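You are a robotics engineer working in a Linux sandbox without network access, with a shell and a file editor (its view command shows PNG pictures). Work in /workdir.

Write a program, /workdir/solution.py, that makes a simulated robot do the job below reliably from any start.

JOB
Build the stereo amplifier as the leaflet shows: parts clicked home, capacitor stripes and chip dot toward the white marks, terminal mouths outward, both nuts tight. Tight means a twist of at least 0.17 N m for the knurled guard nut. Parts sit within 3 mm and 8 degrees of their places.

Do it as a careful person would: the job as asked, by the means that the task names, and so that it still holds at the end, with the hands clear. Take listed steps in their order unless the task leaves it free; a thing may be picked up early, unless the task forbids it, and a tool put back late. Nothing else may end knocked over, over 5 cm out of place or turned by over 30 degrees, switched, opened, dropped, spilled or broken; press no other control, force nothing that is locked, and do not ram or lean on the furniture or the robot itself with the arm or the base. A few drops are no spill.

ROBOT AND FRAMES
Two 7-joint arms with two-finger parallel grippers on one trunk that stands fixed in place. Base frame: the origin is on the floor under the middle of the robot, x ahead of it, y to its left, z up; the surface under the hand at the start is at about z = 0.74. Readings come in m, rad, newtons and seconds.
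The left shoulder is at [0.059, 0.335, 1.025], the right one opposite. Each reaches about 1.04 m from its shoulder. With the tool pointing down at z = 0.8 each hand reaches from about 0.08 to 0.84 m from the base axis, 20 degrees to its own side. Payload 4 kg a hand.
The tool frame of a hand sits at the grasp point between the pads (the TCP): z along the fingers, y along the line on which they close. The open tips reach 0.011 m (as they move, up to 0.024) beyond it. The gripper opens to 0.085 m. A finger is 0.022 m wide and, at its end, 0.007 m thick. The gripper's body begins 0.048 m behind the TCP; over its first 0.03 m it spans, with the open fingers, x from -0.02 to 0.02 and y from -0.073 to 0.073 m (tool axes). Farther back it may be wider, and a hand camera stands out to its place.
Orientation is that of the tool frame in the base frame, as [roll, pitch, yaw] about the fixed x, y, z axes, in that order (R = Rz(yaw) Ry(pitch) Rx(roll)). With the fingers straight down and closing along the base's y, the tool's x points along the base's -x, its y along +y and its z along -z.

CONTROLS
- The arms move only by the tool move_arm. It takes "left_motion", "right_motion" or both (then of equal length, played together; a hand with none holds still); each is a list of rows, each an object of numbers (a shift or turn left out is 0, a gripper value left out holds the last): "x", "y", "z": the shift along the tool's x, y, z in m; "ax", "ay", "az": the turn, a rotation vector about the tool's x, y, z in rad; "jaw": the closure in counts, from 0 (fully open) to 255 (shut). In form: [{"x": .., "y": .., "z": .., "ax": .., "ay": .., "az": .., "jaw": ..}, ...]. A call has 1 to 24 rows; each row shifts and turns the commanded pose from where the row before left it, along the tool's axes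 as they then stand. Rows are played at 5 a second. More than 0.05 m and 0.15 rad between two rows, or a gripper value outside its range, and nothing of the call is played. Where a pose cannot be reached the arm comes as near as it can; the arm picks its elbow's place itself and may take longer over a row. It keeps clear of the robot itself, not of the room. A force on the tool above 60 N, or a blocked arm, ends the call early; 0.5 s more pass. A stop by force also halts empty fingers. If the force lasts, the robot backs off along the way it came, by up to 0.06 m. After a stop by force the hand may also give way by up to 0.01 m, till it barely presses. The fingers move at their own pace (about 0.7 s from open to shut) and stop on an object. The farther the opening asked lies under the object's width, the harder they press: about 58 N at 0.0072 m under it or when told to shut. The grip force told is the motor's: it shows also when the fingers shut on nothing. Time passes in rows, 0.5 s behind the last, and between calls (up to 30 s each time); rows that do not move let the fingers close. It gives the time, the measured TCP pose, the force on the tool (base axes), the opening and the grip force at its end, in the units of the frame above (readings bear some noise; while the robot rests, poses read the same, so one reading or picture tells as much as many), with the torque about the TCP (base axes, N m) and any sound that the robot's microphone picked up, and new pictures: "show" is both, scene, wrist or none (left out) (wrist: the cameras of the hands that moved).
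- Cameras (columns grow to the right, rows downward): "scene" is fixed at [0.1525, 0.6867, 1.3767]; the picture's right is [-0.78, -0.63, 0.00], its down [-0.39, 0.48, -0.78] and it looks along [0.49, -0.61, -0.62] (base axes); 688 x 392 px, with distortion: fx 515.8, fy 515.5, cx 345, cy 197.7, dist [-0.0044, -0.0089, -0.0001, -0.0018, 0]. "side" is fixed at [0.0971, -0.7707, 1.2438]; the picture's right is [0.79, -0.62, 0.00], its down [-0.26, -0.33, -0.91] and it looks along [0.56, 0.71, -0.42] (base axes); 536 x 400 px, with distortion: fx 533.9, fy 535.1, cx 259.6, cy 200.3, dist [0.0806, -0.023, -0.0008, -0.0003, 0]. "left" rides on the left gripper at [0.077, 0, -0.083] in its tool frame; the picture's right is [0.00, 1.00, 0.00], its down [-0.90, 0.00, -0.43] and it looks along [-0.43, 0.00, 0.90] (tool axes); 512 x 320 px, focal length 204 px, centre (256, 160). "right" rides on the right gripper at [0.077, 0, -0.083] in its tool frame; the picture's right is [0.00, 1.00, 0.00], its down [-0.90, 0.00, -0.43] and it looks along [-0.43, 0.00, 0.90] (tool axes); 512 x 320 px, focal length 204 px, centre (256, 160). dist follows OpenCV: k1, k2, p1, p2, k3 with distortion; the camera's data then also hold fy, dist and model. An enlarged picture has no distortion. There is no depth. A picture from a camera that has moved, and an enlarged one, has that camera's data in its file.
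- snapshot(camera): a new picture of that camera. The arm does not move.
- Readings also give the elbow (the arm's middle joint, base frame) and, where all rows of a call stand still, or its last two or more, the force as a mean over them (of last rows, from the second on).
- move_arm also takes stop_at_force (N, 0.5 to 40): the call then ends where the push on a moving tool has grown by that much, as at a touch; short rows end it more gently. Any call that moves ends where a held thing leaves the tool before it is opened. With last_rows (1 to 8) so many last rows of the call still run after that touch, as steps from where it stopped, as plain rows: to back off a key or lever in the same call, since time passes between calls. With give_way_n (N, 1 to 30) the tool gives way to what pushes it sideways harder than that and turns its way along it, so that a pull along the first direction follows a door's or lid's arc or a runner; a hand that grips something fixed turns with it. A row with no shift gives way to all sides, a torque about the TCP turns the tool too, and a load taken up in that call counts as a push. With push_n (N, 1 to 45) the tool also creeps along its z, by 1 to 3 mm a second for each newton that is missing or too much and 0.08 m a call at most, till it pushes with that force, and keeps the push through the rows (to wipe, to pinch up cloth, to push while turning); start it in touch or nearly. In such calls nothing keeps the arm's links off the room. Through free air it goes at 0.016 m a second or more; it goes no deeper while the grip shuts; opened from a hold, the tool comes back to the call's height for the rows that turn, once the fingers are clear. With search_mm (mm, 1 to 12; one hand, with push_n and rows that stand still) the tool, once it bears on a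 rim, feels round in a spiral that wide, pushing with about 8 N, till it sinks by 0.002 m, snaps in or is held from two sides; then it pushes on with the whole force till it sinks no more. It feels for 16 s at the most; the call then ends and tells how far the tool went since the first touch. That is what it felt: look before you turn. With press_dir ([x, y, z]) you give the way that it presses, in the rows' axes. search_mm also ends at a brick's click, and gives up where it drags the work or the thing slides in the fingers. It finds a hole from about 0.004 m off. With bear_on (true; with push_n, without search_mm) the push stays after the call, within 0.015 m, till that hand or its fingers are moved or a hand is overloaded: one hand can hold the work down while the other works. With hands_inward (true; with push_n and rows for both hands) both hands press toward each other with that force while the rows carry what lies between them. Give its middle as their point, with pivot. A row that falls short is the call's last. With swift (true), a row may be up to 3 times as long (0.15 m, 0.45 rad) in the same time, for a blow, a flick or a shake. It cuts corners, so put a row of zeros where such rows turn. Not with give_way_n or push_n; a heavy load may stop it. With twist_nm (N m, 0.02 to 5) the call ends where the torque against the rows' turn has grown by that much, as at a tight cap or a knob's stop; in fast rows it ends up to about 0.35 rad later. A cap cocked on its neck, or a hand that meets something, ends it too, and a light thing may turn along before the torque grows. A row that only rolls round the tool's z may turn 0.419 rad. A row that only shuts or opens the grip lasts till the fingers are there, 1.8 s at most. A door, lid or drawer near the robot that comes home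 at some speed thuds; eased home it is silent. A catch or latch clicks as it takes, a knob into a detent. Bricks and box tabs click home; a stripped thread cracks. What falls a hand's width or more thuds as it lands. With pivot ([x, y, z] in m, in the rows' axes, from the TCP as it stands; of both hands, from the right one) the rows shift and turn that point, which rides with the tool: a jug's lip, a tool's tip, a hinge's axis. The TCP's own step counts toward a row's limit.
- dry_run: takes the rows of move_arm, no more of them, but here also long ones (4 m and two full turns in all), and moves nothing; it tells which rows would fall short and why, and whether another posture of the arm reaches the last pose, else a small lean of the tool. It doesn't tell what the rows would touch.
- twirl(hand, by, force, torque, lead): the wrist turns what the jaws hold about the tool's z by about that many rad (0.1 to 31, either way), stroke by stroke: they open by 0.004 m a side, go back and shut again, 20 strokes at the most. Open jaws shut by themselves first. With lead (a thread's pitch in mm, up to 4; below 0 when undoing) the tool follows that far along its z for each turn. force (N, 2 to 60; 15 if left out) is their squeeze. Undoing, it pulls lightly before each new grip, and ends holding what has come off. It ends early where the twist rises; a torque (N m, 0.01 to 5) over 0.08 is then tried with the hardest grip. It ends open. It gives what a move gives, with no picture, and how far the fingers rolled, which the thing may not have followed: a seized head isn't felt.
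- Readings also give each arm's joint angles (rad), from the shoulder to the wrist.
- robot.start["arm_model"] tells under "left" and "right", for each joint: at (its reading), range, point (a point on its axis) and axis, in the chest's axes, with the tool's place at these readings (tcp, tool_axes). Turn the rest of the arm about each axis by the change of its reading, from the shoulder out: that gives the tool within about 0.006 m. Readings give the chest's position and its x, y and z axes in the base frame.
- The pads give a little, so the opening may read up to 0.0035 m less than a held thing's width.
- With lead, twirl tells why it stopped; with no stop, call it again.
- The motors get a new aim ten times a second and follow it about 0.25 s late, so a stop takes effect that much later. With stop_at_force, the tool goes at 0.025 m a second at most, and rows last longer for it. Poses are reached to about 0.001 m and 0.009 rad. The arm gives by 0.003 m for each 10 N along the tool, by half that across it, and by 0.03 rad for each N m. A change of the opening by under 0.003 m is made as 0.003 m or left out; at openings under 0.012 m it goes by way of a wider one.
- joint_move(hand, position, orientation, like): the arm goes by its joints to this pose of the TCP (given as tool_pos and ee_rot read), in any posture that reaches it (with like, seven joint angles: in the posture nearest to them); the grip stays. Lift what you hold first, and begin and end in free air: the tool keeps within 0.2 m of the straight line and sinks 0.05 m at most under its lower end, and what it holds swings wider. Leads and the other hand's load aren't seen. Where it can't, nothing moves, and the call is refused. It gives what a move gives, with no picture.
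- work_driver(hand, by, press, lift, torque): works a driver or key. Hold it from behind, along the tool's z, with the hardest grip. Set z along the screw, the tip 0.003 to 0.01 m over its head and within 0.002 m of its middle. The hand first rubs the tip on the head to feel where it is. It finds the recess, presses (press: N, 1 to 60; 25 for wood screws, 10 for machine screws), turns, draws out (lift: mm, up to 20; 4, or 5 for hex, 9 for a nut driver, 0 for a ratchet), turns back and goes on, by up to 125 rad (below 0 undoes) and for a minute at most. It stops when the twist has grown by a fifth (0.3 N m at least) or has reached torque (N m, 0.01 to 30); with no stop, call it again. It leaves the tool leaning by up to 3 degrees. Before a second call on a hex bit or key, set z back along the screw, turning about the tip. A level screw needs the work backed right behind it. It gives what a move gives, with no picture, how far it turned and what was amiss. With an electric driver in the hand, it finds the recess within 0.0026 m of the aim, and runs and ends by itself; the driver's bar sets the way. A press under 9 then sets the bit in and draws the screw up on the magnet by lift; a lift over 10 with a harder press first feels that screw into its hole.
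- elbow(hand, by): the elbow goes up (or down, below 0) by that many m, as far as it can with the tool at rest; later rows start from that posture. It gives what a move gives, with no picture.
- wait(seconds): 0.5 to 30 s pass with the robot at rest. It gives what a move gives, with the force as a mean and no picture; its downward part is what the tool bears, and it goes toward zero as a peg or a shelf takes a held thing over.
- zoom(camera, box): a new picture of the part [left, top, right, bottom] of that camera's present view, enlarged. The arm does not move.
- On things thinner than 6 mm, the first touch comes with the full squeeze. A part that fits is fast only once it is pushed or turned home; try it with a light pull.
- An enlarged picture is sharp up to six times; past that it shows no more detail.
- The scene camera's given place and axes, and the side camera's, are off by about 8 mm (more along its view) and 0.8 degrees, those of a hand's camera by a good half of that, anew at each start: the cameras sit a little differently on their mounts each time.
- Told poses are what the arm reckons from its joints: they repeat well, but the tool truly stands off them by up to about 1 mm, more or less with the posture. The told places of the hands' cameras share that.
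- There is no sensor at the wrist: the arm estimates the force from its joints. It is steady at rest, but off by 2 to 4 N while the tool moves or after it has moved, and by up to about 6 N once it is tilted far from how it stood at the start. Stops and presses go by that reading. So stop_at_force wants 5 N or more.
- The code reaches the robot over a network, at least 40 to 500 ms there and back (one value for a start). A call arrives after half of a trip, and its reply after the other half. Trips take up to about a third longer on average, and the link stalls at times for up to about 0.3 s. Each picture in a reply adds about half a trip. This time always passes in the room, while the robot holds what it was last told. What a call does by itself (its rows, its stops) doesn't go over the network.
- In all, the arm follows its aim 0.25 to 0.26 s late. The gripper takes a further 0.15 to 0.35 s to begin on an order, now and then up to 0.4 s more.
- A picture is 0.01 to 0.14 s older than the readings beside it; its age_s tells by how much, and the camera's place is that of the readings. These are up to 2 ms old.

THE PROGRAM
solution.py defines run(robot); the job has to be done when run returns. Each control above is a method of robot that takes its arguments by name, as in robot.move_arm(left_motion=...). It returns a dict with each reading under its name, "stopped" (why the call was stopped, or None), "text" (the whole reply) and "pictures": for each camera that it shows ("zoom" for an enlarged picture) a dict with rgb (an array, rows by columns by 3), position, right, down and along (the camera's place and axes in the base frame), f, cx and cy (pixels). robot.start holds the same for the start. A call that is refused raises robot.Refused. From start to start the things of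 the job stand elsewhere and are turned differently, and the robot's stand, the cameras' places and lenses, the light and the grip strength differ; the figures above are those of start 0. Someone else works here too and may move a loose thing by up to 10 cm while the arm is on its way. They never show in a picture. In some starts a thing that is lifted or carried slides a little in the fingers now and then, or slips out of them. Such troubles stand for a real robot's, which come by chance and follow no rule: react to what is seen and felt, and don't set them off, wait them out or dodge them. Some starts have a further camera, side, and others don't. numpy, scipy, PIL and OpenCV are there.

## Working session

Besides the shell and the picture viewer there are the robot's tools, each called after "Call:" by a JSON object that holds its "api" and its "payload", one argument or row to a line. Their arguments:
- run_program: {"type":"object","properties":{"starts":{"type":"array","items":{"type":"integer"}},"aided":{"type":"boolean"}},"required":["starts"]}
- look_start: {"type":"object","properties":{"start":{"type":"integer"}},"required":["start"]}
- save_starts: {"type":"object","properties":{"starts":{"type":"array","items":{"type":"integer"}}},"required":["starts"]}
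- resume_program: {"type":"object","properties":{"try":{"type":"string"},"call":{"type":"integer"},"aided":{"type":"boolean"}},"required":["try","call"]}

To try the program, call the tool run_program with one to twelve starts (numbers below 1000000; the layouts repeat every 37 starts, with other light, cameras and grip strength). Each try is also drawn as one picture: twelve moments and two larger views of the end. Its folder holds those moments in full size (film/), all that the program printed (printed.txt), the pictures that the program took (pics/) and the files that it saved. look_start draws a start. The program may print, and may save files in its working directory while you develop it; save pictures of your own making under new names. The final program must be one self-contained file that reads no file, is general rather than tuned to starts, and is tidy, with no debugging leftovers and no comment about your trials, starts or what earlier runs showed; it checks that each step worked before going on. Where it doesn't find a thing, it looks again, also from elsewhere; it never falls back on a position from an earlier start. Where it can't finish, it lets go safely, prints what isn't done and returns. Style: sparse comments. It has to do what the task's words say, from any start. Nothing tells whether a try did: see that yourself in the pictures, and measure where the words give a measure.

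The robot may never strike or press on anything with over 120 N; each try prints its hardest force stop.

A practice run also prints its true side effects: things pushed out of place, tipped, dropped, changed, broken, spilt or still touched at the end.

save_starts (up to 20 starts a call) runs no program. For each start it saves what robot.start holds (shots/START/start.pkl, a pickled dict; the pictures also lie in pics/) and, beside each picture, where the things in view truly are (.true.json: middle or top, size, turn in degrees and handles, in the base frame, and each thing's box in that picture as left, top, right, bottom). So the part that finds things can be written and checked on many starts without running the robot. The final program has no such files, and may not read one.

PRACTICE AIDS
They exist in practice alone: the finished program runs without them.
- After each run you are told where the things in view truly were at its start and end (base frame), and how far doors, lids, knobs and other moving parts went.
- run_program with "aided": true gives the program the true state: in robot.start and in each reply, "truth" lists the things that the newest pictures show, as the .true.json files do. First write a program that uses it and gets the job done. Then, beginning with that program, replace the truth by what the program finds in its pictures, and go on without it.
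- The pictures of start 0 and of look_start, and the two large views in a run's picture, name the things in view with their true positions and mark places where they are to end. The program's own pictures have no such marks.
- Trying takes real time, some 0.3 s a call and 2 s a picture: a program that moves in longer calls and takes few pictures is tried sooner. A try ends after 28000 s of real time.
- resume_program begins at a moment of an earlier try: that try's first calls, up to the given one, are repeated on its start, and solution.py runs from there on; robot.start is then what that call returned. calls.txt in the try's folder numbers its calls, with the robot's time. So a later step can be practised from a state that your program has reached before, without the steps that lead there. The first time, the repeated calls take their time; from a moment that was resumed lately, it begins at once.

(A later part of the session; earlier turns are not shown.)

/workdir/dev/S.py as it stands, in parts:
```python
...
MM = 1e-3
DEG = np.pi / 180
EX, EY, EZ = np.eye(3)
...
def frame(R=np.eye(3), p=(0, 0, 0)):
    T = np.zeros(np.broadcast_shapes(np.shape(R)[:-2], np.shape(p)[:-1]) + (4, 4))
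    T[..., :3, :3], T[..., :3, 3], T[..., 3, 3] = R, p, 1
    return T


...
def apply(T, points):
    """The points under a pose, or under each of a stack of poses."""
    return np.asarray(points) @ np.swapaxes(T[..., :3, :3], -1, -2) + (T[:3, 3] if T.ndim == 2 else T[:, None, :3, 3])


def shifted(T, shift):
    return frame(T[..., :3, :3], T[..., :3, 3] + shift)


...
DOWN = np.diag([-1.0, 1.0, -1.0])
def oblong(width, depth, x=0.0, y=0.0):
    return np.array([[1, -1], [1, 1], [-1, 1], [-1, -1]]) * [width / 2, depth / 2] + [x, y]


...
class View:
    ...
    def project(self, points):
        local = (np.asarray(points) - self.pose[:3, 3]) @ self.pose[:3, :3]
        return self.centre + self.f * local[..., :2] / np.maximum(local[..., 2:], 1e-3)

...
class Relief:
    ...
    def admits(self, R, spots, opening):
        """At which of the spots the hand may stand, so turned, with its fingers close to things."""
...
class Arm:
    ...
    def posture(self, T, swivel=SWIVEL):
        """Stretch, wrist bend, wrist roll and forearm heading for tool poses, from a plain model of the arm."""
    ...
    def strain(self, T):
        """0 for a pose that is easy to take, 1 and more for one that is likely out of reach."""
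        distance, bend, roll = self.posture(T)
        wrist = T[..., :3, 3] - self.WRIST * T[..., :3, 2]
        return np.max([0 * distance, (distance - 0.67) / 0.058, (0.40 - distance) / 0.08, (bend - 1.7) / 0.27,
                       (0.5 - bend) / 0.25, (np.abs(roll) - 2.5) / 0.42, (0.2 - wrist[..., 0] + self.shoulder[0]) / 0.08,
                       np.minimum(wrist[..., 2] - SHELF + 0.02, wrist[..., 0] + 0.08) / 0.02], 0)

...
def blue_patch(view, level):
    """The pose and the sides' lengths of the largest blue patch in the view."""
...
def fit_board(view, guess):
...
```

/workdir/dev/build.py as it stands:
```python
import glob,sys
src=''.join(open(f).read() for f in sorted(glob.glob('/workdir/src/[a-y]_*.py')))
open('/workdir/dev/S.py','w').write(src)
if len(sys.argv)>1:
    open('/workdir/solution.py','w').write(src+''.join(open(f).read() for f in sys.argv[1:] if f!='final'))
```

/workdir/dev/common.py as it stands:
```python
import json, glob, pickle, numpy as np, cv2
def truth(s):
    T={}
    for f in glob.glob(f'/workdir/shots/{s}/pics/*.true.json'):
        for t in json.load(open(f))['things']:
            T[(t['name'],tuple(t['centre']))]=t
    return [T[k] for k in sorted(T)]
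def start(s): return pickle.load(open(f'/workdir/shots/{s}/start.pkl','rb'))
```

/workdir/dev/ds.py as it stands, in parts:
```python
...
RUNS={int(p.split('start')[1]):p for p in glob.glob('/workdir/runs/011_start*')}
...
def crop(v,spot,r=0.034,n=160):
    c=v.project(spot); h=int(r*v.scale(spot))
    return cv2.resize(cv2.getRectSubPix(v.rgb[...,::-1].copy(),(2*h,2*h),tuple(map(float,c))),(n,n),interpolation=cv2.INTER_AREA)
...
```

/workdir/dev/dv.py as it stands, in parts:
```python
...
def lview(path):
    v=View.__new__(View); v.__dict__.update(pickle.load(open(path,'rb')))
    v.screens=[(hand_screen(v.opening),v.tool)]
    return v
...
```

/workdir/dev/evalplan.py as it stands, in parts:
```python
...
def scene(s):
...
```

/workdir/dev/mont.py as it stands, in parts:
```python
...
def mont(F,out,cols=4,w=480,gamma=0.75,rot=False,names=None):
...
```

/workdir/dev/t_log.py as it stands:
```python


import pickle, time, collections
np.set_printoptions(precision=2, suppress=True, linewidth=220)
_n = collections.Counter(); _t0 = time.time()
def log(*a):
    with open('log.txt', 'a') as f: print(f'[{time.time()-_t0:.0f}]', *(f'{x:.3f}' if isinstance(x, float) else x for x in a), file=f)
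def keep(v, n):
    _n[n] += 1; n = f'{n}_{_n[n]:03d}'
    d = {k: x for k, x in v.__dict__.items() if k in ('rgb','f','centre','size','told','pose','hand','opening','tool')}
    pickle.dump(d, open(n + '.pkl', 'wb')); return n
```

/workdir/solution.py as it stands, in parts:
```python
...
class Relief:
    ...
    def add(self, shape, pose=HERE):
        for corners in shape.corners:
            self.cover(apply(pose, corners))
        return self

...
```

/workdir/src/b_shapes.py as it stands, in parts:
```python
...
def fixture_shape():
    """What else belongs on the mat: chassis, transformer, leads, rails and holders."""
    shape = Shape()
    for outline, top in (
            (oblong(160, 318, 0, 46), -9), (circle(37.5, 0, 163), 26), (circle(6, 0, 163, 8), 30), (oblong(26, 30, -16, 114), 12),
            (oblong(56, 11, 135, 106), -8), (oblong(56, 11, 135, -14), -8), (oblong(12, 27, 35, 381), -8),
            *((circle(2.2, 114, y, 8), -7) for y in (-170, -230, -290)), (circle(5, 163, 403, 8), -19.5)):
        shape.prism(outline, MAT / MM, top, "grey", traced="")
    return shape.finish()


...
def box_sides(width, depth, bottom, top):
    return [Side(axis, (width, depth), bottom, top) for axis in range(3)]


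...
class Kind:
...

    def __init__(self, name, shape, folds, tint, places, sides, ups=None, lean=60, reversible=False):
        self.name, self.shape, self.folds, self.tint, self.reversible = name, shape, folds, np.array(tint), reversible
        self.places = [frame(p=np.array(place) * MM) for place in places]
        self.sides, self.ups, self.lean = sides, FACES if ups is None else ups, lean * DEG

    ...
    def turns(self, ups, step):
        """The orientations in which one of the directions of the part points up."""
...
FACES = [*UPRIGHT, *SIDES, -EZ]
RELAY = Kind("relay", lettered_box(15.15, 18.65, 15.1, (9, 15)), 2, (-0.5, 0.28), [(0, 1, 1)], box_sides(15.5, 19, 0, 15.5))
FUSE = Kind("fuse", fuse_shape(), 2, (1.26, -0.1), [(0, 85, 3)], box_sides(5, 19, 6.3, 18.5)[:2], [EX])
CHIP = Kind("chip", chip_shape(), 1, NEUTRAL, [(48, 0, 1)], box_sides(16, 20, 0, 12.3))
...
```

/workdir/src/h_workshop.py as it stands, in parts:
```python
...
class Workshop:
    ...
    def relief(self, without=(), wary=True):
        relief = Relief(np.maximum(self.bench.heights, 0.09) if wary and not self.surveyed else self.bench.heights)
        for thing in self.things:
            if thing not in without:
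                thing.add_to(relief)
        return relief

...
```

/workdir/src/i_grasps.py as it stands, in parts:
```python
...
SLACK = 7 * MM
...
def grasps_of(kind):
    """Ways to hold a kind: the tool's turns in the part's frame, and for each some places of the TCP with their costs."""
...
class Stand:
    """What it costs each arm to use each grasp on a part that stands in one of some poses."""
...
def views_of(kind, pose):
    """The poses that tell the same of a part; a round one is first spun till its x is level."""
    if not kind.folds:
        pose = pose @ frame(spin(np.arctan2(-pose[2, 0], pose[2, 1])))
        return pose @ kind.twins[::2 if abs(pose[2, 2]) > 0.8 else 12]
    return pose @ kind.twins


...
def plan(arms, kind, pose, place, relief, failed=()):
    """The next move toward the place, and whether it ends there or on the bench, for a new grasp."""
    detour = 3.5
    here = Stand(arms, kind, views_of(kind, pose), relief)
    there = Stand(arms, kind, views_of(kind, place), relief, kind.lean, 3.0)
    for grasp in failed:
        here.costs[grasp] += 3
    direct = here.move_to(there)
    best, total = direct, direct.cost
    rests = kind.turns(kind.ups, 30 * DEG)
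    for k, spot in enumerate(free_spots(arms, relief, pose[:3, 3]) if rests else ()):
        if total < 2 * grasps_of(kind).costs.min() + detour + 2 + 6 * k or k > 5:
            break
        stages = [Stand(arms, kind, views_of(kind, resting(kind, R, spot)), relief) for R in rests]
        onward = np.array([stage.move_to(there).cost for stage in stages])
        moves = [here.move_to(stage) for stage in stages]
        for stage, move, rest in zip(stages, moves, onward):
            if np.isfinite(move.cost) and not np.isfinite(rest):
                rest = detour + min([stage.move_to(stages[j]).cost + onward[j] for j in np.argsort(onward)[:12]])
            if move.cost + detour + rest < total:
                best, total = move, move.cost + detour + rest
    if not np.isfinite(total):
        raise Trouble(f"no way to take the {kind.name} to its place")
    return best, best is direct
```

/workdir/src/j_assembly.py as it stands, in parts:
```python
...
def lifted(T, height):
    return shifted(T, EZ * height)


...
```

```bash
cd /workdir; ls start0 start0/pics; ls /tmp/*.png | head -30; cat dev/dv.py dev/mont.py dev/ds.py dev/evalrec.py
```

```text
start0:
pics

start0/pics:
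000_left.json
000_left.png
000_right.json
000_right.png
000_scene.json
000_scene.png
000_side.json
000_side.png
/tmp/007_start3.png
/tmp/007_start36.png
/tmp/a.png
/tmp/b.png
/tmp/c.png
/tmp/d.png
/tmp/m0.png
/tmp/m1.png
from S import *
import pickle,glob
def load(run,n): return pickle.load(open(f'/workdir/runs/{run}/{n}.pkl','rb'))
def draw(view,items,scale=2,crop=None,gamma=1):
    im=cv2.resize((255*(view.rgb[...,::-1]/255.)**gamma).astype(np.uint8),None,fx=scale,fy=scale,interpolation=cv2.INTER_CUBIC)
    for k,(shape,pose) in enumerate(items):
        e=Edges(view,shape,pose,0.6*MM)
        if not len(e.points): continue
        for p,s in zip(view.project(apply(pose,e.points)),e.support(pose)):
            cv2.circle(im,tuple(int(x) for x in np.round(((p+.5)*scale-.5)*8)),6,(0,255,0) if s>.4 else (0,0,255),-1,cv2.LINE_AA,3)
    if crop is not None:
        c=((view.project(crop[0])+.5)*scale).astype(int); r=int(crop[1]*view.scale(crop[0])*scale)
        im=cv2.getRectSubPix(im,(2*r,2*r),tuple(map(float,c)))
    return im
def fit_params(make,p0,groups,free,iters=(1.5,1.0,0.7,0.5,0.4,0.4),sig=2.0):
    """groups: list of [views,pose]; joint GN on params and poses"""
    p={k:v+(0.0137*(1+i%3) if k in free else 0) for i,(k,v) in enumerate(p0.items())}
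    for reach in iters:
        sh=make(p); alt={}
        for k in free:
            for d in (1e-3,-1e-3):
                a=make({**p,k:p[k]+d})
                if len(a.edge)==len(sh.edge): alt[k]=(a.edge-sh.edge)/d; break
        for k in free: alt.setdefault(k,0*sh.edge)
        n=len(free); A=np.eye(n)/sig**2; b=np.zeros(n); keep=[]
        for G in groups:
            G[1]=fit(G[0],sh,G[1],(reach,),prior=G[2] if len(G)>2 else None).pose
            H=np.zeros((6+n,6+n)); g=np.zeros(6+n); H[:6,:6]+=stiffness(2*MM,.15)
            if len(G)>2: H[:6,:6]+=G[2][1]
            for v in G[0]:
                e=Edges(v,sh,G[1],reach*MM)
                if not len(e.points): continue
                J=e.rates(G[1]); J=np.c_[J,np.stack([(J[:,:3]*alt[k][e.index]).sum(1) for k in free],1)]
                w=e.weights(e.misses(G[1]),reach*MM*.5); H+=J.T@(J*w[:,None]); g+=J.T@(w*e.misses(G[1]))
            K=np.linalg.solve(H[:6,:6],np.c_[H[:6,6:],g[:6]])
            A+=H[6:,6:]-H[6:,:6]@K[:,:-1]; b+=g[6:]-H[6:,:6]@K[:,-1]; keep.append(K)
        d=np.linalg.solve(A,b)
        for k,x in zip(free,d): p[k]+=x
        for G,K in zip(groups,keep): G[1]=nudged(G[1],K[:,-1]-K[:,:-1]@d)
    sd=np.sqrt(np.diag(np.linalg.inv(A)))
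    print(' '.join(f'{k}={p[k]:.2f}'+(f'(±{s:.2f})' if s>.05 else '') for k,s in zip(free,sd)))
    return p
def lview(path):
    v=View.__new__(View); v.__dict__.update(pickle.load(open(path,'rb')))
    v.screens=[(hand_screen(v.opening),v.tool)]
    return v
def mosaic(views,x0,x1,y0,y1,z=0.742,s=1400):
    j,i=np.meshgrid(np.arange(int((y1-y0)*s)),np.arange(int((x1-x0)*s)))
    X=np.stack([x1-(i+.5)/s,y1-(j+.5)/s,0*i+z],-1); out=np.zeros(X.shape,np.uint8); best=np.full(i.shape,9.)
    for v in views:
        p=v.project(X); ok=((p>0)&(p<v.size-1)).all(-1); d=np.linalg.norm(X[...,:2]-v.pose[:2,3],axis=-1); ok&=d<best
        out[ok]=sample(v.rgb,p)[ok]; best[ok]=d[ok]
    return out[...,::-1]
import cv2,numpy as np,glob,sys,os
def mont(F,out,cols=4,w=480,gamma=0.75,rot=False,names=None):
    ims=[]
    for k,f in enumerate(F):
        i=cv2.imread(f) if isinstance(f,str) else f
        if rot: i=cv2.rotate(i,cv2.ROTATE_180)
        i=(255*(i/255.)**gamma).astype(np.uint8)
        h=int(w*i.shape[0]/i.shape[1]) if not ims else ims[0].shape[0]
        i=cv2.resize(i,(w,h),interpolation=cv2.INTER_AREA if w<i.shape[1] else cv2.INTER_CUBIC)
        n=os.path.basename(f)[:-4] if isinstance(f,str) else (names[k] if names else '')
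        cv2.putText(i,n,(3,13),0,0.45,(0,255,255),1); ims.append(i)
    while len(ims)%cols: ims.append(ims[0]*0)
    cv2.imwrite(out,np.vstack([np.hstack(ims[i:i+cols]) for i in range(0,len(ims),cols)]))
if __name__=='__main__':
    mont(sys.argv[3:],'/tmp/a.png',int(sys.argv[1]),int(sys.argv[2]))
from dv import *
from common import truth
from mont import mont
import os
RUNS={int(p.split('start')[1]):p for p in glob.glob('/workdir/runs/011_start*')}
def btruth(s):
    T=truth(s%37); c=[t for t in T if 'chassis' in t['name']][0]['centre']; o=np.array([c[0],c[1]-.046,.768])
    out=[]
    for t in T:
        p=np.array(t['centre'])-o
        if any(q['name']==t['name'] and np.linalg.norm(q['p']-p)<.004 for q in out): continue
        out.append({**t,'p':p})
    return out
def items():
    for s,p in sorted(RUNS.items()):
        T=btruth(s)
        for k,(spot,names) in enumerate(pickle.load(open(p+'/things.pkl','rb'))):
            t=min(T,key=lambda t:np.linalg.norm((t['p']-spot)[:2]))
            if np.linalg.norm((t['p']-spot)[:2])>.022: t=None
            yield s,k,spot,[f'{p}/{n}.pkl' for n in names],t
def crop(v,spot,r=0.034,n=160):
    c=v.project(spot); h=int(r*v.scale(spot))
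    return cv2.resize(cv2.getRectSubPix(v.rgb[...,::-1].copy(),(2*h,2*h),tuple(map(float,c))),(n,n),interpolation=cv2.INTER_AREA)
if __name__=='__main__':
    import collections
    print(collections.Counter(t and t['name'] for *_,t in items()))
    print(btruth(2)[:3])
from ds import *
import time,sys
from multiprocessing import Pool
np.set_printoptions(precision=2,suppress=True,linewidth=200)
NAME={'sleeve':SLEEVE,'sink':SINK,'chip':CHIP,'relay':RELAY,'fuse':FUSE,'capacitor':CAPACITOR,'choke':CHOKE,'block':TERMINAL,'knob':TONE,'nut':NUT}
LOOSE=[k for k in KIT if k is not PLATE]
cv2.setNumThreads(1)
def job(a):
    s,k,spot,F,t=a; vs=[lview(f) for f in F]; out={}
    for n in (1,2,3):
        t0=time.process_time(); G=recognise(vs[:n],spot,LOOSE)
        if G: g=G[0]; out[n]=(g.kind.name,g.pose,g.support,g.merit,lead(G),time.process_time()-t0)
    return s,k,spot,t,out
if __name__=='__main__':
    R=Pool(2).map(job,list(items()),4); pickle.dump(R,open('/tmp/rec.pkl','wb'))
```

View /workdir/start0/pics/000_scene.png

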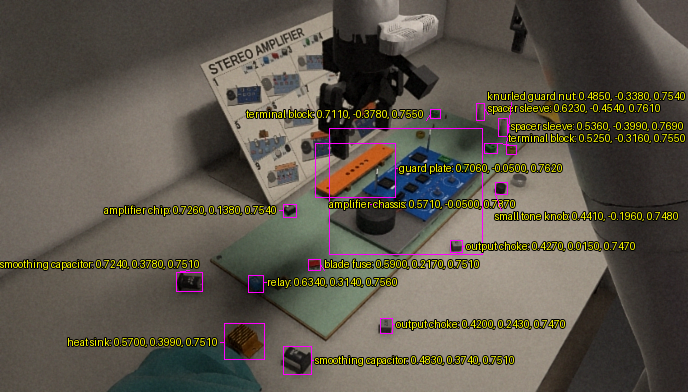

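```bash
cd /workdir/dev; export OMP_NUM_THREADS=1 OPENBLAS_NUM_THREADS=1; python3 build.py; cat > q.py <<'E'
from evalplan import *
w=scene(2)
t=[t for t in w.things if t.kind is FUSE][0]
G=grasps_of(FUSE); print(t.true_pose)
rel=w.relief([t])
here=Stand(w.arms,FUSE,views_of(FUSE,t.true_pose),rel); there=Stand(w.arms,FUSE,views_of(FUSE,FUSE.places[0]),rel,FUSE.lean,3.)
for g in range(len(G.turns)):
    a=np.isfinite(here.costs[:,g]).any(0); b=np.isfinite(there.costs[:,g]).any(0)
    if (a.any() or b.any()) and G.widths[g]>.01: print(g,G.turns[g][:,2],G.turns[g][:,0],np.isfinite(G.costs[g]).sum(),a.sum(),b.sum(),(a&b).sum(), G.costs[g][a].min(initial=99),G.costs[g][b].min(initial=99))
w=scene(6)
t=[t for t in w.things if t.kind is RELAY][0]; print(t.true_pose)
rel=w.relief([t])
here=Stand(w.arms,RELAY,views_of(RELAY,t.true_pose),rel); print(here.usable.sum(), [a.strain(frame(DOWN,t.spot+EZ*.02)) for a in w.arms])
E
python3 q.py
```

```text
[[-0.44  0.07 -0.9  -0.09]
 [ 0.02  1.    0.06  0.26]
 [ 0.9   0.01 -0.44 -0.02]
 [ 0.    0.    0.    1.  ]]
72 [ 0.  0. -1.] [-1.  0.  0.] 353 0 178 0 99.0 3.0120148047130386
73 [ 0.  0. -1.] [ 1. -0. -0.] 353 0 178 0 99.0 3.0120148047130386
74 [-0.17  0.   -0.98] [-0.98  0.    0.17] 351 0 170 0 99.0 2.960547853239134
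75 [-0.17  0.   -0.98] [ 0.98 -0.   -0.17] 351 0 170 0 99.0 2.960547853239134
76 [-0.34  0.   -0.94] [-0.94  0.    0.34] 347 0 119 0 99.0 2.9884374781741783
77 [-0.34  0.   -0.94] [ 0.94 -0.   -0.34] 347 0 119 0 99.0 2.9884374781741783
78 [-0.5   0.   -0.87] [-0.87  0.    0.5 ] 343 0 72 0 99.0 3.3151797174003916
79 [-0.5   0.   -0.87] [ 0.87 -0.   -0.5 ] 343 0 72 0 99.0 3.3151797174003916
80 [-0.64  0.   -0.77] [-0.77  0.    0.64] 340 0 64 0 99.0 3.2408021888024
81 [-0.64  0.   -0.77] [ 0.77 -0.   -0.64] 340 0 64 0 99.0 3.2408021888024
82 [-0.77  0.   -0.64] [-0.64  0.    0.77] 342 0 61 0 99.0 3.292048507133791
83 [-0.77  0.   -0.64] [ 0.64 -0.   -0.77] 342 0 61 0 99.0 3.292048507133791
84 [-0.87  0.   -0.5 ] [-0.5   0.    0.87] 345 0 50 0 99.0 3.367466606091163
85 [-0.87  0.   -0.5 ] [ 0.5  -0.   -0.87] 345 33 50 0 3.8192157841126515 3.367466606091163
86 [-0.94  0.   -0.34] [-0.34  0.    0.94] 349 7 0 0 5.978371218640985 99.0
87 [-0.94  0.   -0.34] [ 0.34 -0.   -0.94] 349 28 0 0 3.831877699350628 99.0
88 [-0.98  0.   -0.17] [-0.17  0.    0.98] 356 25 0 0 3.769583125450518 99.0
89 [-0.98  0.   -0.17] [ 0.17 -0.   -0.98] 356 25 0 0 3.769583125450518 99.0
90 [-1.  0. -0.] [-0.  0.  1.] 357 8 0 0 4.283791185090732 99.0
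91 [-1.  0. -0.] [ 0. -0. -1.] 357 8 0 0 4.283791185090732 99.0
92 [-0.98  0.    0.17] [ 0.17 -0.    0.98] 356 10 0 0 4.256391344534539 99.0
93 [-0.98  0.    0.17] [-0.17  0.   -0.98] 356 10 0 0 4.256391344534539 99.0
94 [-0.94  0.    0.34] [ 0.34 -0.    0.94] 349 25 0 0 3.3566015418550963 99.0
95 [-0.94  0.    0.34] [-0.34  0.   -0.94] 349 25 0 0 3.3566015418550963 99.0
96 [-0.87  0.    0.5 ] [ 0.5  -0.    0.87] 345 41 0 0 3.1009253592241373 99.0
97 [-0.87  0.    0.5 ] [-0.5   0.   -0.87] 345 41 0 0 3.1009253592241373 99.0
98 [-0.77  0.    0.64] [ 0.64 -0.    0.77] 342 39 0 0 3.302663922593851 99.0
99 [-0.77  0.    0.64] [-0.64  0.   -0.77] 342 39 0 0 3.302663922593851 99.0
100 [-0.64  0.    0.77] [ 0.77 -0.    0.64] 340 33 0 0 3.631710626385564 99.0
101 [-0.64  0.    0.77] [-0.77  0.   -0.64] 340 33 0 0 3.631710626385564 99.0
102 [-0.5   0.    0.87] [ 0.87 -0.    0.5 ] 343 32 0 0 3.9350746673780104 99.0
103 [-0.5   0.    0.87] [-0.87  0.   -0.5 ] 343 32 0 0 3.9350746673780104 99.0
104 [-0.34  0.    0.94] [ 0.94 -0.    0.34] 347 28 0 0 4.095747763212658 99.0
113 [0.34 0.   0.94] [-0.94 -0.    0.34] 347 28 0 0 4.095747763212658 99.0
114 [0.5  0.   0.87] [ 0.87  0.   -0.5 ] 343 32 0 0 3.93507466737801 99.0
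115 [0.5  0.   0.87] [-0.87 -0.    0.5 ] 343 32 0 0 3.93507466737801 99.0
116 [0.64 0.   0.77] [ 0.77  0.   -0.64] 340 33 0 0 3.631710626385564 99.0
117 [0.64 0.   0.77] [-0.77 -0.    0.64] 340 33 0 0 3.631710626385564 99.0
118 [0.77 0.   0.64] [ 0.64  0.   -0.77] 342 39 0 0 3.302663922593851 99.0
119 [0.77 0.   0.64] [-0.64 -0.    0.77] 342 39 0 0 3.302663922593851 99.0
120 [0.87 0.   0.5 ] [ 0.5   0.   -0.87] 345 41 0 0 3.100925359224138 99.0
121 [0.87 0.   0.5 ] [-0.5  -0.    0.87] 345 41 0 0 3.100925359224138 99.0
122 [0.94 0.   0.34] [ 0.34  0.   -0.94] 349 25 0 0 3.3566015418550954 99.0
123 [0.94 0.   0.34] [-0.34 -0.    0.94] 349 25 0 0 3.3566015418550954 99.0
124 [0.98 0.   0.17] [ 0.17  0.   -0.98] 356 10 0 0 4.256391344534539 99.0
125 [0.98 0.   0.17] [-0.17 -0.    0.98] 356 10 0 0 4.256391344534539 99.0
126 [1. 0. 0.] [ 0.  0. -1.] 357 8 0 0 4.283791185090732 99.0
127 [1. 0. 0.] [-0. -0.  1.] 357 8 0 0 4.283791185090732 99.0
128 [ 0.98  0.   -0.17] [-0.17  0.   -0.98] 356 25 0 0 3.769583125450517 99.0
129 [ 0.98  0.   -0.17] [ 0.17 -0.    0.98] 356 25 0 0 3.769583125450517 99.0
130 [ 0.94  0.   -0.34] [-0.34  0.   -0.94] 349 28 0 0 3.831877699350629 99.0
131 [ 0.94  0.   -0.34] [ 0.34 -0.    0.94] 349 7 0 0 5.978371218640989 99.0
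132 [ 0.87  0.   -0.5 ] [-0.5   0.   -0.87] 345 33 50 0 3.8192157841126515 3.367466606091163
133 [ 0.87  0.   -0.5 ] [ 0.5  -0.    0.87] 345 0 50 0 99.0 3.367466606091163
134 [ 0.77  0.   -0.64] [-0.64  0.   -0.77] 342 0 61 0 99.0 3.292048507133791
135 [ 0.77  0.   -0.64] [ 0.64 -0.    0.77] 342 0 61 0 99.0 3.292048507133791
136 [ 0.64  0.   -0.77] [-0.77  0.   -0.64] 340 0 64 0 99.0 3.2408021888023995
137 [ 0.64  0.   -0.77] [ 0.77 -0.    0.64] 340 0 64 0 99.0 3.2408021888023995
138 [ 0.5   0.   -0.87] [-0.87  0.   -0.5 ] 343 0 72 0 99.0 3.315179717400392
139 [ 0.5   0.   -0.87] [ 0.87 -0.    0.5 ] 343 0 72 0 99.0 3.315179717400392
140 [ 0.34  0.   -0.94] [-0.94  0.   -0.34] 347 0 119 0 99.0 2.9884374781741787
141 [ 0.34  0.   -0.94] [ 0.94 -0.    0.34] 347 0 119 0 99.0 2.9884374781741787
142 [ 0.17  0.   -0.98] [-0.98  0.   -0.17] 351 0 170 0 99.0 2.960547853239134
143 [ 0.17  0.   -0.98] [ 0.98 -0.    0.17] 351 0 170 0 99.0 2.960547853239134
[[ 0.42 -0.91 -0.    0.3 ]
 [ 0.91  0.42  0.    0.32]
 [-0.   -0.    1.   -0.03]
 [ 0.    0.    0.    1.  ]]
0 [np.float64(3.380126482720837), np.float64(7.773183903552487)]
```

```bash
cd /workdir/dev; export OMP_NUM_THREADS=1 OPENBLAS_NUM_THREADS=1; cat > q.py <<'E'
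from evalplan import *
w=scene(5)
t=[t for t in w.things if t.kind is FUSE][0]
G=grasps_of(FUSE); print(t.true_pose)
rel=w.relief([t])
here=Stand(w.arms,FUSE,views_of(FUSE,t.true_pose),rel); there=Stand(w.arms,FUSE,views_of(FUSE,FUSE.places[0]),rel,FUSE.lean,3.)
for g in range(72,90):
    a=np.isfinite(here.costs[:,g]).any(0); b=np.isfinite(there.costs[:,g]).any(0)
    if (a.any() and b.any()) and G.widths[g]>.01:
        print(g,G.turns[g][:,2],G.turns[g][:,0],np.isfinite(G.costs[g]).sum(),a.sum(),b.sum(),(a&b).sum(), G.costs[g][a].min(initial=99),G.costs[g][b].min(initial=99))
        print(np.where(np.isfinite(G.costs[g]),1+a+2*b,0).reshape(21,17)[:12])
w=scene(6)
t=[t for t in w.things if t.kind is RELAY][0]; print(t.true_pose, w.leaflet[:3,3], w.arms[0].shoulder)
rel=w.relief([t]); G=grasps_of(RELAY)
for pose in views_of(RELAY,t.true_pose)[:1]:
  tools = pose @ frame(G.turns, G.spots.mean(1)); a=w.arms[0]
  for g,T in enumerate(tools):
    if T[2,2]<-.4 and T[0,2]>.3: print(g,T[:3,2],np.array(a.posture(T)),a.strain(T).round(2),a.strain(lifted(T,.05)).round(2),rel.admits(T[:3,:3],apply(pose,G.spots[g]),G.widths[g]+SLACK).sum())
E
python3 q.py
```

```text
[[-0.   -0.81 -0.59  0.07]
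 [-0.    0.59 -0.81  0.36]
 [ 1.   -0.   -0.   -0.02]
 [ 0.    0.    0.    1.  ]]
81 [-0.64  0.   -0.77] [ 0.77 -0.   -0.64] 340 18 64 0 6.11084490737362 3.2408021888024
[[0 0 0 0 2 1 1 1 1 1 3 3 3 3 3 3 0]
 [0 0 0 2 2 1 1 1 1 1 3 3 3 3 3 3 3]
 [0 0 2 2 1 1 1 1 1 1 1 3 3 3 3 3 3]
 [0 0 2 2 1 1 1 1 1 1 1 1 3 3 3 3 3]
 [0 0 2 1 1 1 1 1 1 1 1 1 3 3 3 3 3]
 [0 2 2 1 1 1 1 1 1 1 1 1 1 3 3 3 3]
 [0 2 2 1 1 1 1 1 1 1 1 1 1 3 3 3 3]
 [0 2 1 1 1 1 1 1 1 1 1 1 1 1 3 3 3]
 [2 2 1 1 1 1 1 1 1 1 1 1 1 1 3 3 3]
 [2 1 1 1 1 1 1 1 1 1 1 1 1 1 3 3 3]
 [2 1 1 1 1 1 1 1 1 1 1 1 1 3 3 3 3]
 [2 1 1 1 1 1 1 1 1 1 1 1 1 1 3 3 3]]
82 [-0.77  0.   -0.64] [-0.64  0.    0.77] 342 14 61 0 5.958910925541206 3.292048507133791
[[0 0 0 0 1 1 1 1 1 1 1 1 3 3 3 3 3]
 [0 0 0 1 1 1 1 1 1 1 1 1 3 3 3 3 3]
 [0 0 0 2 1 1 1 1 1 1 1 1 3 3 3 3 3]
 [0 0 2 2 1 1 1 1 1 1 1 1 1 3 3 3 3]
 [0 0 2 2 1 1 1 1 1 1 1 1 1 3 3 3 3]
 [0 2 2 1 1 1 1 1 1 1 1 1 1 1 3 3 3]
 [2 2 2 1 1 1 1 1 1 1 1 1 1 1 3 3 3]
 [2 2 1 1 1 1 1 1 1 1 1 1 1 1 3 3 3]
 [2 1 1 1 1 1 1 1 1 1 1 1 1 3 3 3 3]
 [2 1 1 1 1 1 1 1 1 1 1 1 1 3 3 3 3]
 [1 1 1 1 1 1 1 1 1 1 1 1 1 1 3 3 3]
 [1 1 1 1 1 1 1 1 1 1 1 1 1 1 3 3 3]]
83 [-0.77  0.   -0.64] [ 0.64 -0.   -0.77] 342 19 61 0 5.958910925541206 3.292048507133791
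[[0 0 0 0 2 2 1 1 1 1 1 1 3 3 3 3 3]
 [0 0 0 2 2 1 1 1 1 1 1 1 3 3 3 3 3]
 [0 0 0 2 2 1 1 1 1 1 1 1 3 3 3 3 3]
 [0 0 2 2 1 1 1 1 1 1 1 1 1 3 3 3 3]
 [0 0 2 2 1 1 1 1 1 1 1 1 1 3 3 3 3]
 [0 2 2 1 1 1 1 1 1 1 1 1 1 1 3 3 3]
 [2 2 2 1 1 1 1 1 1 1 1 1 1 1 3 3 3]
 [2 2 1 1 1 1 1 1 1 1 1 1 1 1 3 3 3]
 [2 1 1 1 1 1 1 1 1 1 1 1 1 3 3 3 3]
 [2 1 1 1 1 1 1 1 1 1 1 1 1 3 3 3 3]
 [1 1 1 1 1 1 1 1 1 1 1 1 1 1 3 3 3]
 [1 1 1 1 1 1 1 1 1 1 1 1 1 1 3 3 3]]
84 [-0.87  0.   -0.5 ] [-0.5   0.    0.87] 345 22 50 0 5.367809706773965 3.367466606091163
[[0 0 0 0 2 2 2 1 1 1 1 1 1 3 3 3 3]
 [0 0 0 2 2 2 1 1 1 1 1 1 1 3 3 3 3]
 [0 0 2 2 2 1 1 1 1 1 1 1 1 3 3 3 3]
 [0 0 2 2 2 1 1 1 1 1 1 1 1 1 3 3 3]
 [0 2 2 2 1 1 1 1 1 1 1 1 1 1 3 3 3]
 [2 2 2 1 1 1 1 1 1 1 1 1 1 1 3 3 3]
 [2 2 1 1 1 1 1 1 1 1 1 1 1 3 3 3 3]
 [2 1 1 1 1 1 1 1 1 1 1 1 1 3 3 3 3]
 [2 1 1 1 1 1 1 1 1 1 1 1 1 1 3 3 3]
 [1 1 1 1 1 1 1 1 1 1 1 1 1 1 3 3 3]
 [1 1 1 1 1 1 1 1 1 1 1 1 1 1 3 3 3]
 [1 1 1 1 1 1 1 1 1 1 1 1 1 1 1 3 3]]
85 [-0.87  0.   -0.5 ] [ 0.5  -0.   -0.87] 345 22 50 0 5.367809706773965 3.367466606091163
[[0 0 0 0 2 2 2 1 1 1 1 1 1 3 3 3 3]
 [0 0 0 2 2 2 1 1 1 1 1 1 1 3 3 3 3]
 [0 0 2 2 2 1 1 1 1 1 1 1 1 3 3 3 3]
 [0 0 2 2 2 1 1 1 1 1 1 1 1 1 3 3 3]
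 [0 2 2 2 1 1 1 1 1 1 1 1 1 1 3 3 3]
 [2 2 2 1 1 1 1 1 1 1 1 1 1 1 3 3 3]
 [2 2 1 1 1 1 1 1 1 1 1 1 1 3 3 3 3]
 [2 1 1 1 1 1 1 1 1 1 1 1 1 3 3 3 3]
 [2 1 1 1 1 1 1 1 1 1 1 1 1 1 3 3 3]
 [1 1 1 1 1 1 1 1 1 1 1 1 1 1 3 3 3]
 [1 1 1 1 1 1 1 1 1 1 1 1 1 1 3 3 3]
 [1 1 1 1 1 1 1 1 1 1 1 1 1 1 1 3 3]]
[[ 0.42 -0.91 -0.    0.3 ]
 [ 0.91  0.42  0.    0.32]
 [-0.   -0.    1.   -0.03]
 [ 0.    0.    0.    1.  ]] [ 0.21  0.08 -0.02] [-0.56  0.28  0.26]
60 [ 0.78 -0.37 -0.5 ] [ 0.63  0.35 -0.88] 0.59 0.66 0
61 [ 0.78 -0.37 -0.5 ] [0.63 0.35 2.26] 0.59 0.66 0
62 [ 0.69 -0.33 -0.64] [ 0.65  0.33 -1.78] 0.68 0.53 0
63 [ 0.69 -0.33 -0.64] [0.65 0.33 1.36] 0.68 0.53 0
64 [ 0.58 -0.27 -0.77] [ 0.68  0.56 -2.34] 0.23 0.23 0
65 [ 0.58 -0.27 -0.77] [0.68 0.56 0.8 ] 0.23 0.23 0
66 [ 0.45 -0.21 -0.87] [ 0.72  0.94 -2.52] 0.9 0.94 0
67 [ 0.45 -0.21 -0.87] [0.72 0.94 0.62] 0.9 0.94 0
68 [ 0.31 -0.15 -0.94] [ 0.77  1.32 -2.56] 1.67 1.74 0
69 [ 0.31 -0.15 -0.94] [0.77 1.32 0.58] 1.67 1.74 0
132 [ 0.37  0.78 -0.5 ] [0.78 1.37 1.52] 1.91 1.81 0
133 [ 0.37  0.78 -0.5 ] [ 0.78  1.37 -1.62] 1.91 1.81 0
134 [ 0.33  0.69 -0.64] [0.78 1.37 1.63] 1.91 1.87 0
135 [ 0.33  0.69 -0.64] [ 0.78  1.37 -1.51] 1.91 1.87 0
```

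```bash
cd /workdir/dev; export OMP_NUM_THREADS=1 OPENBLAS_NUM_THREADS=1; ls ../runs/011_start5 | head -20; cat > q.py <<'E'
from ds import *
ims=[]
for s in (5,9):
  for f in sorted(glob.glob(RUNS[s]+'/cal_*.pkl'))[:8]:
    v=lview(f); 
    e=fit_board(v,blue_patch(v,0)[0])
    p=apply(e.pose,[-.005,.1,.005])
    if (v.project(p)>20).all() and (v.project(p)<v.size-20).all(): ims.append(crop(v,p,.045,300))
mont(ims[:12],'/tmp/a.png',4,300)
E
python3 q.py
```

```text
cal_left_0_001.pkl
cal_left_1_001.pkl
cal_left_2_001.pkl
cal_left_3_001.pkl
cal_right_0_001.pkl
cal_right_1_001.pkl
cal_right_2_001.pkl
cal_right_3_001.pkl
calls.txt
close_001.pkl
close_002.pkl
close_003.pkl
close_004.pkl
close_005.pkl
close_006.pkl
close_007.pkl
close_008.pkl
close_009.pkl
close_010.pkl
close_011.pkl
```

View /tmp/a.png

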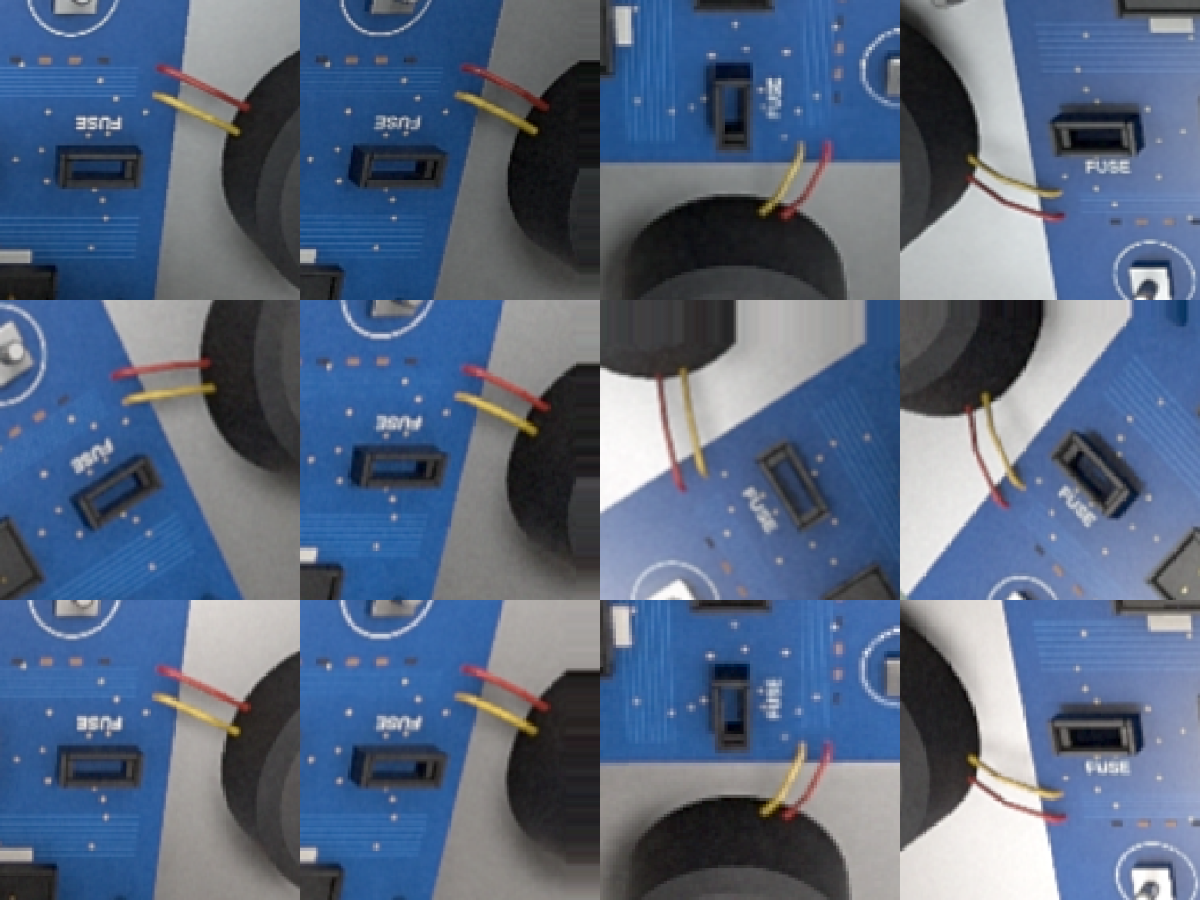

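```bash
cd /workdir; python3 - <<'E'
import re
p='src/b_shapes.py'; s=open(p).read()
s=s.replace("(oblong(26, 30, -16, 114), 12),","\n            (oblong(16, 10, -18, 104), 3), (oblong(22, 20, -15, 119), 12),").replace(", \n",",\n")
s=s.replace("ups=None, lean=60, reversible=False):","ups=None, lean=60, reversible=False, short=0):")
s=s.replace("self.sides, self.ups, self.lean = sides, FACES if ups is None else ups, lean * DEG","self.sides, self.ups, self.lean, self.short = sides, FACES if ups is None else ups, lean * DEG, short * MM")
s=s.replace("[(0, 85, 3)], box_sides(5, 19, 6.3, 18.5)[:2], [EX])","[(0, 85, 0)], box_sides(5, 19, 6.3, 18.5)[:2], [EX], short=4)")
open(p,'w').write(s)
p='src/i_grasps.py'; s=open(p).read()
s=s.replace("there = Stand(arms, kind, views_of(kind, place), relief, kind.lean, 3.0)","there = Stand(arms, kind, views_of(kind, shifted(place, EZ * kind.short)), relief, kind.lean, 3.0)")
open(p,'w').write(s)
E
cd dev; python3 build.py; export OMP_NUM_THREADS=1 OPENBLAS_NUM_THREADS=1; python3 evalplan.py 5 4 2 14
```

```text
5 [33s] rela L-0>0(1.9) | fuse L50>-40(11.0) | chip L-30>60(4.2) L0>0(2.0) | term R0>-0(1.7) R50>-40(5.0) | term R60>-30(4.9) | chok L0>0(1.9) | chok L-0>0(1.9) | capa L40>-50(3.8) L0>0(2.1) | capa L55>-20(6.0) | heat L0>0(1.6) | slee L0>0(2.2) | slee R0>0(2.3) | guar L0>0(1.8) | nut R10>10(3.1) L0>0(3.0) | nut R0>0(3.1) | volu R0>0(2.2) | tone L10>10(2.6) | tone R10>10(2.6)
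4 [23s] rela L-20>-20(2.5) | fuse L40>-50(13.9) | chip L-30>-30(5.3) | term R10>10(1.9) R50>-40(5.0) | term R-13>-20(2.4) R60>-30(4.5) | chok L-0>0(2.1) | chok L10>10(2.6) | capa L-30>60(3.5) R-10>-10(2.3) | capa L-30>60(3.1) R0>0(2.1) | heat R0>0(1.6) | slee R10>10(2.4) | slee R0>0(2.2) | guar R30>30(6.8) | nut R0>0(5.0) | nut R-30>60(6.6) R0>0(3.0) | volu R0>0(2.2) | tone R10>10(2.6) | tone R0>0(2.3)
2 [23s] rela L-0>0(1.8) | fuse R-36>-10(4.2) L60>-30(8.3) | chip R0>0(1.9) | term R10>10(1.9) R50>-40(5.0) | term R-0>-0(1.6) R60>-30(4.5) | chok L0>0(2.1) | chok L50>-40(7.3) | capa L-30>60(3.1) R0>0(2.1) | capa L-30>60(3.1) R0>0(2.1) | heat L-10>-10(1.9) | slee R0>0(2.3) | slee R0>0(2.3) | guar R10>10(2.5) | nut R0>0(3.1) | nut R0>0(3.0) | volu R-0>0(2.2) | tone R0>0(2.3) | tone R0>0(2.3)
14 [20s] rela L0>0(1.7) | fuse L-0>0(3.2) L60>-30(8.1) | chip L10>10(2.4) | term R50>-40(5.6) | term R0>-0(1.6) R60>-30(4.4) | chok L-0>0(2.0) | chok L0>0(1.9) | capa L-30>60(3.2) L0>0(2.1) | capa L-30>60(3.1) R-10>-10(2.3) | heat L0>0(1.7) | slee R20>20(2.9) | slee R20>20(3.0) | guar L20>20(5.1) | nut R10>10(3.1) L0>0(3.0) | nut R-30>60(5.0) R0>0(3.3) | volu R-0>0(2.2) | tone R10>10(2.6) | tone R-0>0(2.3)
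```

```bash
cd /workdir/dev; python3 build.py t_log.py t_exp.py; python3 -c "import pyflakes" 2>&1; cat > lint.py <<'E'
"""Undefined and unused global names in solution.py."""
import ast,builtins,symtable,sys,re
src=open(sys.argv[1] if len(sys.argv)>1 else '/workdir/solution.py').read()
top=symtable.symtable(src,'s','exec'); defined={s.get_name() for s in top.get_symbols() if s.is_assigned() or s.is_imported() or s.is_namespace()}
used=set()
def walk(t):
    for s in t.get_symbols():
        if s.is_referenced() and (t is top or s.is_global()):
            used.add(s.get_name())
            if s.get_name() not in defined and not hasattr(builtins,s.get_name()): print('undefined',s.get_name(),'in',t.get_name())
        elif t is not top and t.get_type()=='function' and s.is_local() and not s.is_referenced() and not s.get_name().startswith(('_','.')) and s.get_name()!='self' and not any(s.get_name() in [x.get_name() for x in c.get_symbols()] for c in t.get_children()): print('unused local',s.get_name(),'in',t.get_name())
    for c in t.get_children(): walk(c)
walk(top); print('unused globals',sorted(defined-used))
tree=ast.parse(src); attrs={n.attr for n in ast.walk(tree) if isinstance(n,ast.Attribute) and isinstance(n.ctx,ast.Load)}
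print('unused methods',[f.name for c in tree.body if isinstance(c,ast.ClassDef) for f in c.body if isinstance(f,ast.FunctionDef) and f.name not in attrs and f.name!='__init__'])
print('unused attrs',sorted({n.attr for n in ast.walk(tree) if isinstance(n,ast.Attribute) and isinstance(n.ctx,ast.Store)}-attrs))
print('long lines',[i+1 for i,l in enumerate(src.split('\n')) if len(l)>132][:20], 'lines',src.count('\n'))
E
python3 lint.py
```

```text
Traceback (most recent call last):
  File "<string>", line 1, in <module>
    import pyflakes
ModuleNotFoundError: No module named 'pyflakes'
unused local n1 in finish
unused local n2 in finish
unused local smooth in finish
unused local spacing in hand_points
unused local normal in leaflet_shape
unused local width in box_sides
unused local depth in box_sides
unused local bottom in box_sides
unused local top in box_sides
unused local folds in twins
unused local middle in twins
unused local shape in fit
unused local screens in fit
unused local camera in fit_fingers
unused local views in fit_leaflet
unused local sharp in odd_patches
unused local paints in merit
unused local spot in recognise
unused local cost in look
unused local level in find_board
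unused local near in screens
unused local without in screens
unused local spots in guesses
unused local spot in plan
unused local stage in plan
unused local arm in in_hand
unused local robot in checkpoint
unused local k in insert
unused local n in build
unused globals ['restore', 'run']
unused methods []
unused attrs []
long lines [1301, 1313, 1400, 1592, 1615, 1627, 1629, 1650, 1658, 1666, 1678, 1686, 1697, 1704, 1715, 1717, 1729, 1733] lines 1747
```

Call:
{"api": "run_program", "payload": {
  "starts": [8]
}}

```text
start 8: the program ran to its end; ended at 1100 s after 813 calls; force stops 0; side effects: none; picture: runs/012_start8/film.png
truly, at the start (base frame, m): amplifier chassis middle [0.571, 0.05, 0.787], turned -90.0 degrees; spacer sleeve middle [0.546, -0.356, 0.761], turned -56.0 degrees; spacer sleeve middle [0.39, -0.288, 0.761], turned -36.0 degrees; heat sink middle [0.74, 0.444, 0.751], turned -19.0 degrees; guard plate middle [0.706, 0.05, 0.762], turned -90.0 degrees; amplifier chip middle [0.583, 0.392, 0.754], turned 24.0 degrees; relay middle [0.576, 0.295, 0.756], turned -30.0 degrees; blade fuse middle [0.66, 0.382, 0.751], turned -131.0 degrees; smoothing capacitor middle [0.66, 0.3, 0.759], turned 144.0 degrees; output choke middle [0.508, 0.464, 0.747], turned -160.0 degrees; terminal block middle [0.7, -0.097, 0.755], turned 43.0 degrees; small tone knob middle [0.484, -0.234, 0.756], turned 144.0 degrees; knurled guard nut middle [0.536, -0.177, 0.754], turned 13.0 degrees; smoothing capacitor middle [0.654, 0.458, 0.751], turned 110.0 degrees; output choke middle [0.419, 0.276, 0.747], turned 83.0 degrees; terminal block middle [0.753, -0.094, 0.751], turned 0.0 degrees
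truly, at the end (base frame, m): amplifier chassis middle [0.54, -0.005, 0.787], turned -93.0 degrees; spacer sleeve middle [0.546, -0.356, 0.761], turned -56.0 degrees; spacer sleeve middle [0.591, 0.044, 0.789], turned 5.0 degrees; heat sink middle [0.585, -0.054, 0.785], turned -93.0 degrees; guard plate middle [0.62, 0.01, 0.767], turned -93.0 degrees; amplifier chip middle [0.586, 0.395, 0.754], turned 20.0 degrees; relay middle [0.538, -0.05, 0.778], turned 87.0 degrees; blade fuse middle [0.542, 0.033, 0.782], turned 87.0 degrees; smoothing capacitor middle [0.582, -0.114, 0.787], turned -93.0 degrees; output choke middle [0.508, 0.464, 0.747], turned -160.0 degrees; terminal block middle [0.701, -0.097, 0.755], turned 101.0 degrees; small tone knob middle [0.51, 0.082, 0.769], turned 148.0 degrees; knurled guard nut middle [0.537, -0.177, 0.754], turned 13.0 degrees; smoothing capacitor middle [0.589, 0.008, 0.787], turned -92.0 degrees; output choke middle [0.54, -0.008, 0.777], turned 87.0 degrees; terminal block middle [0.754, -0.094, 0.751], turned 0.0 degrees
```

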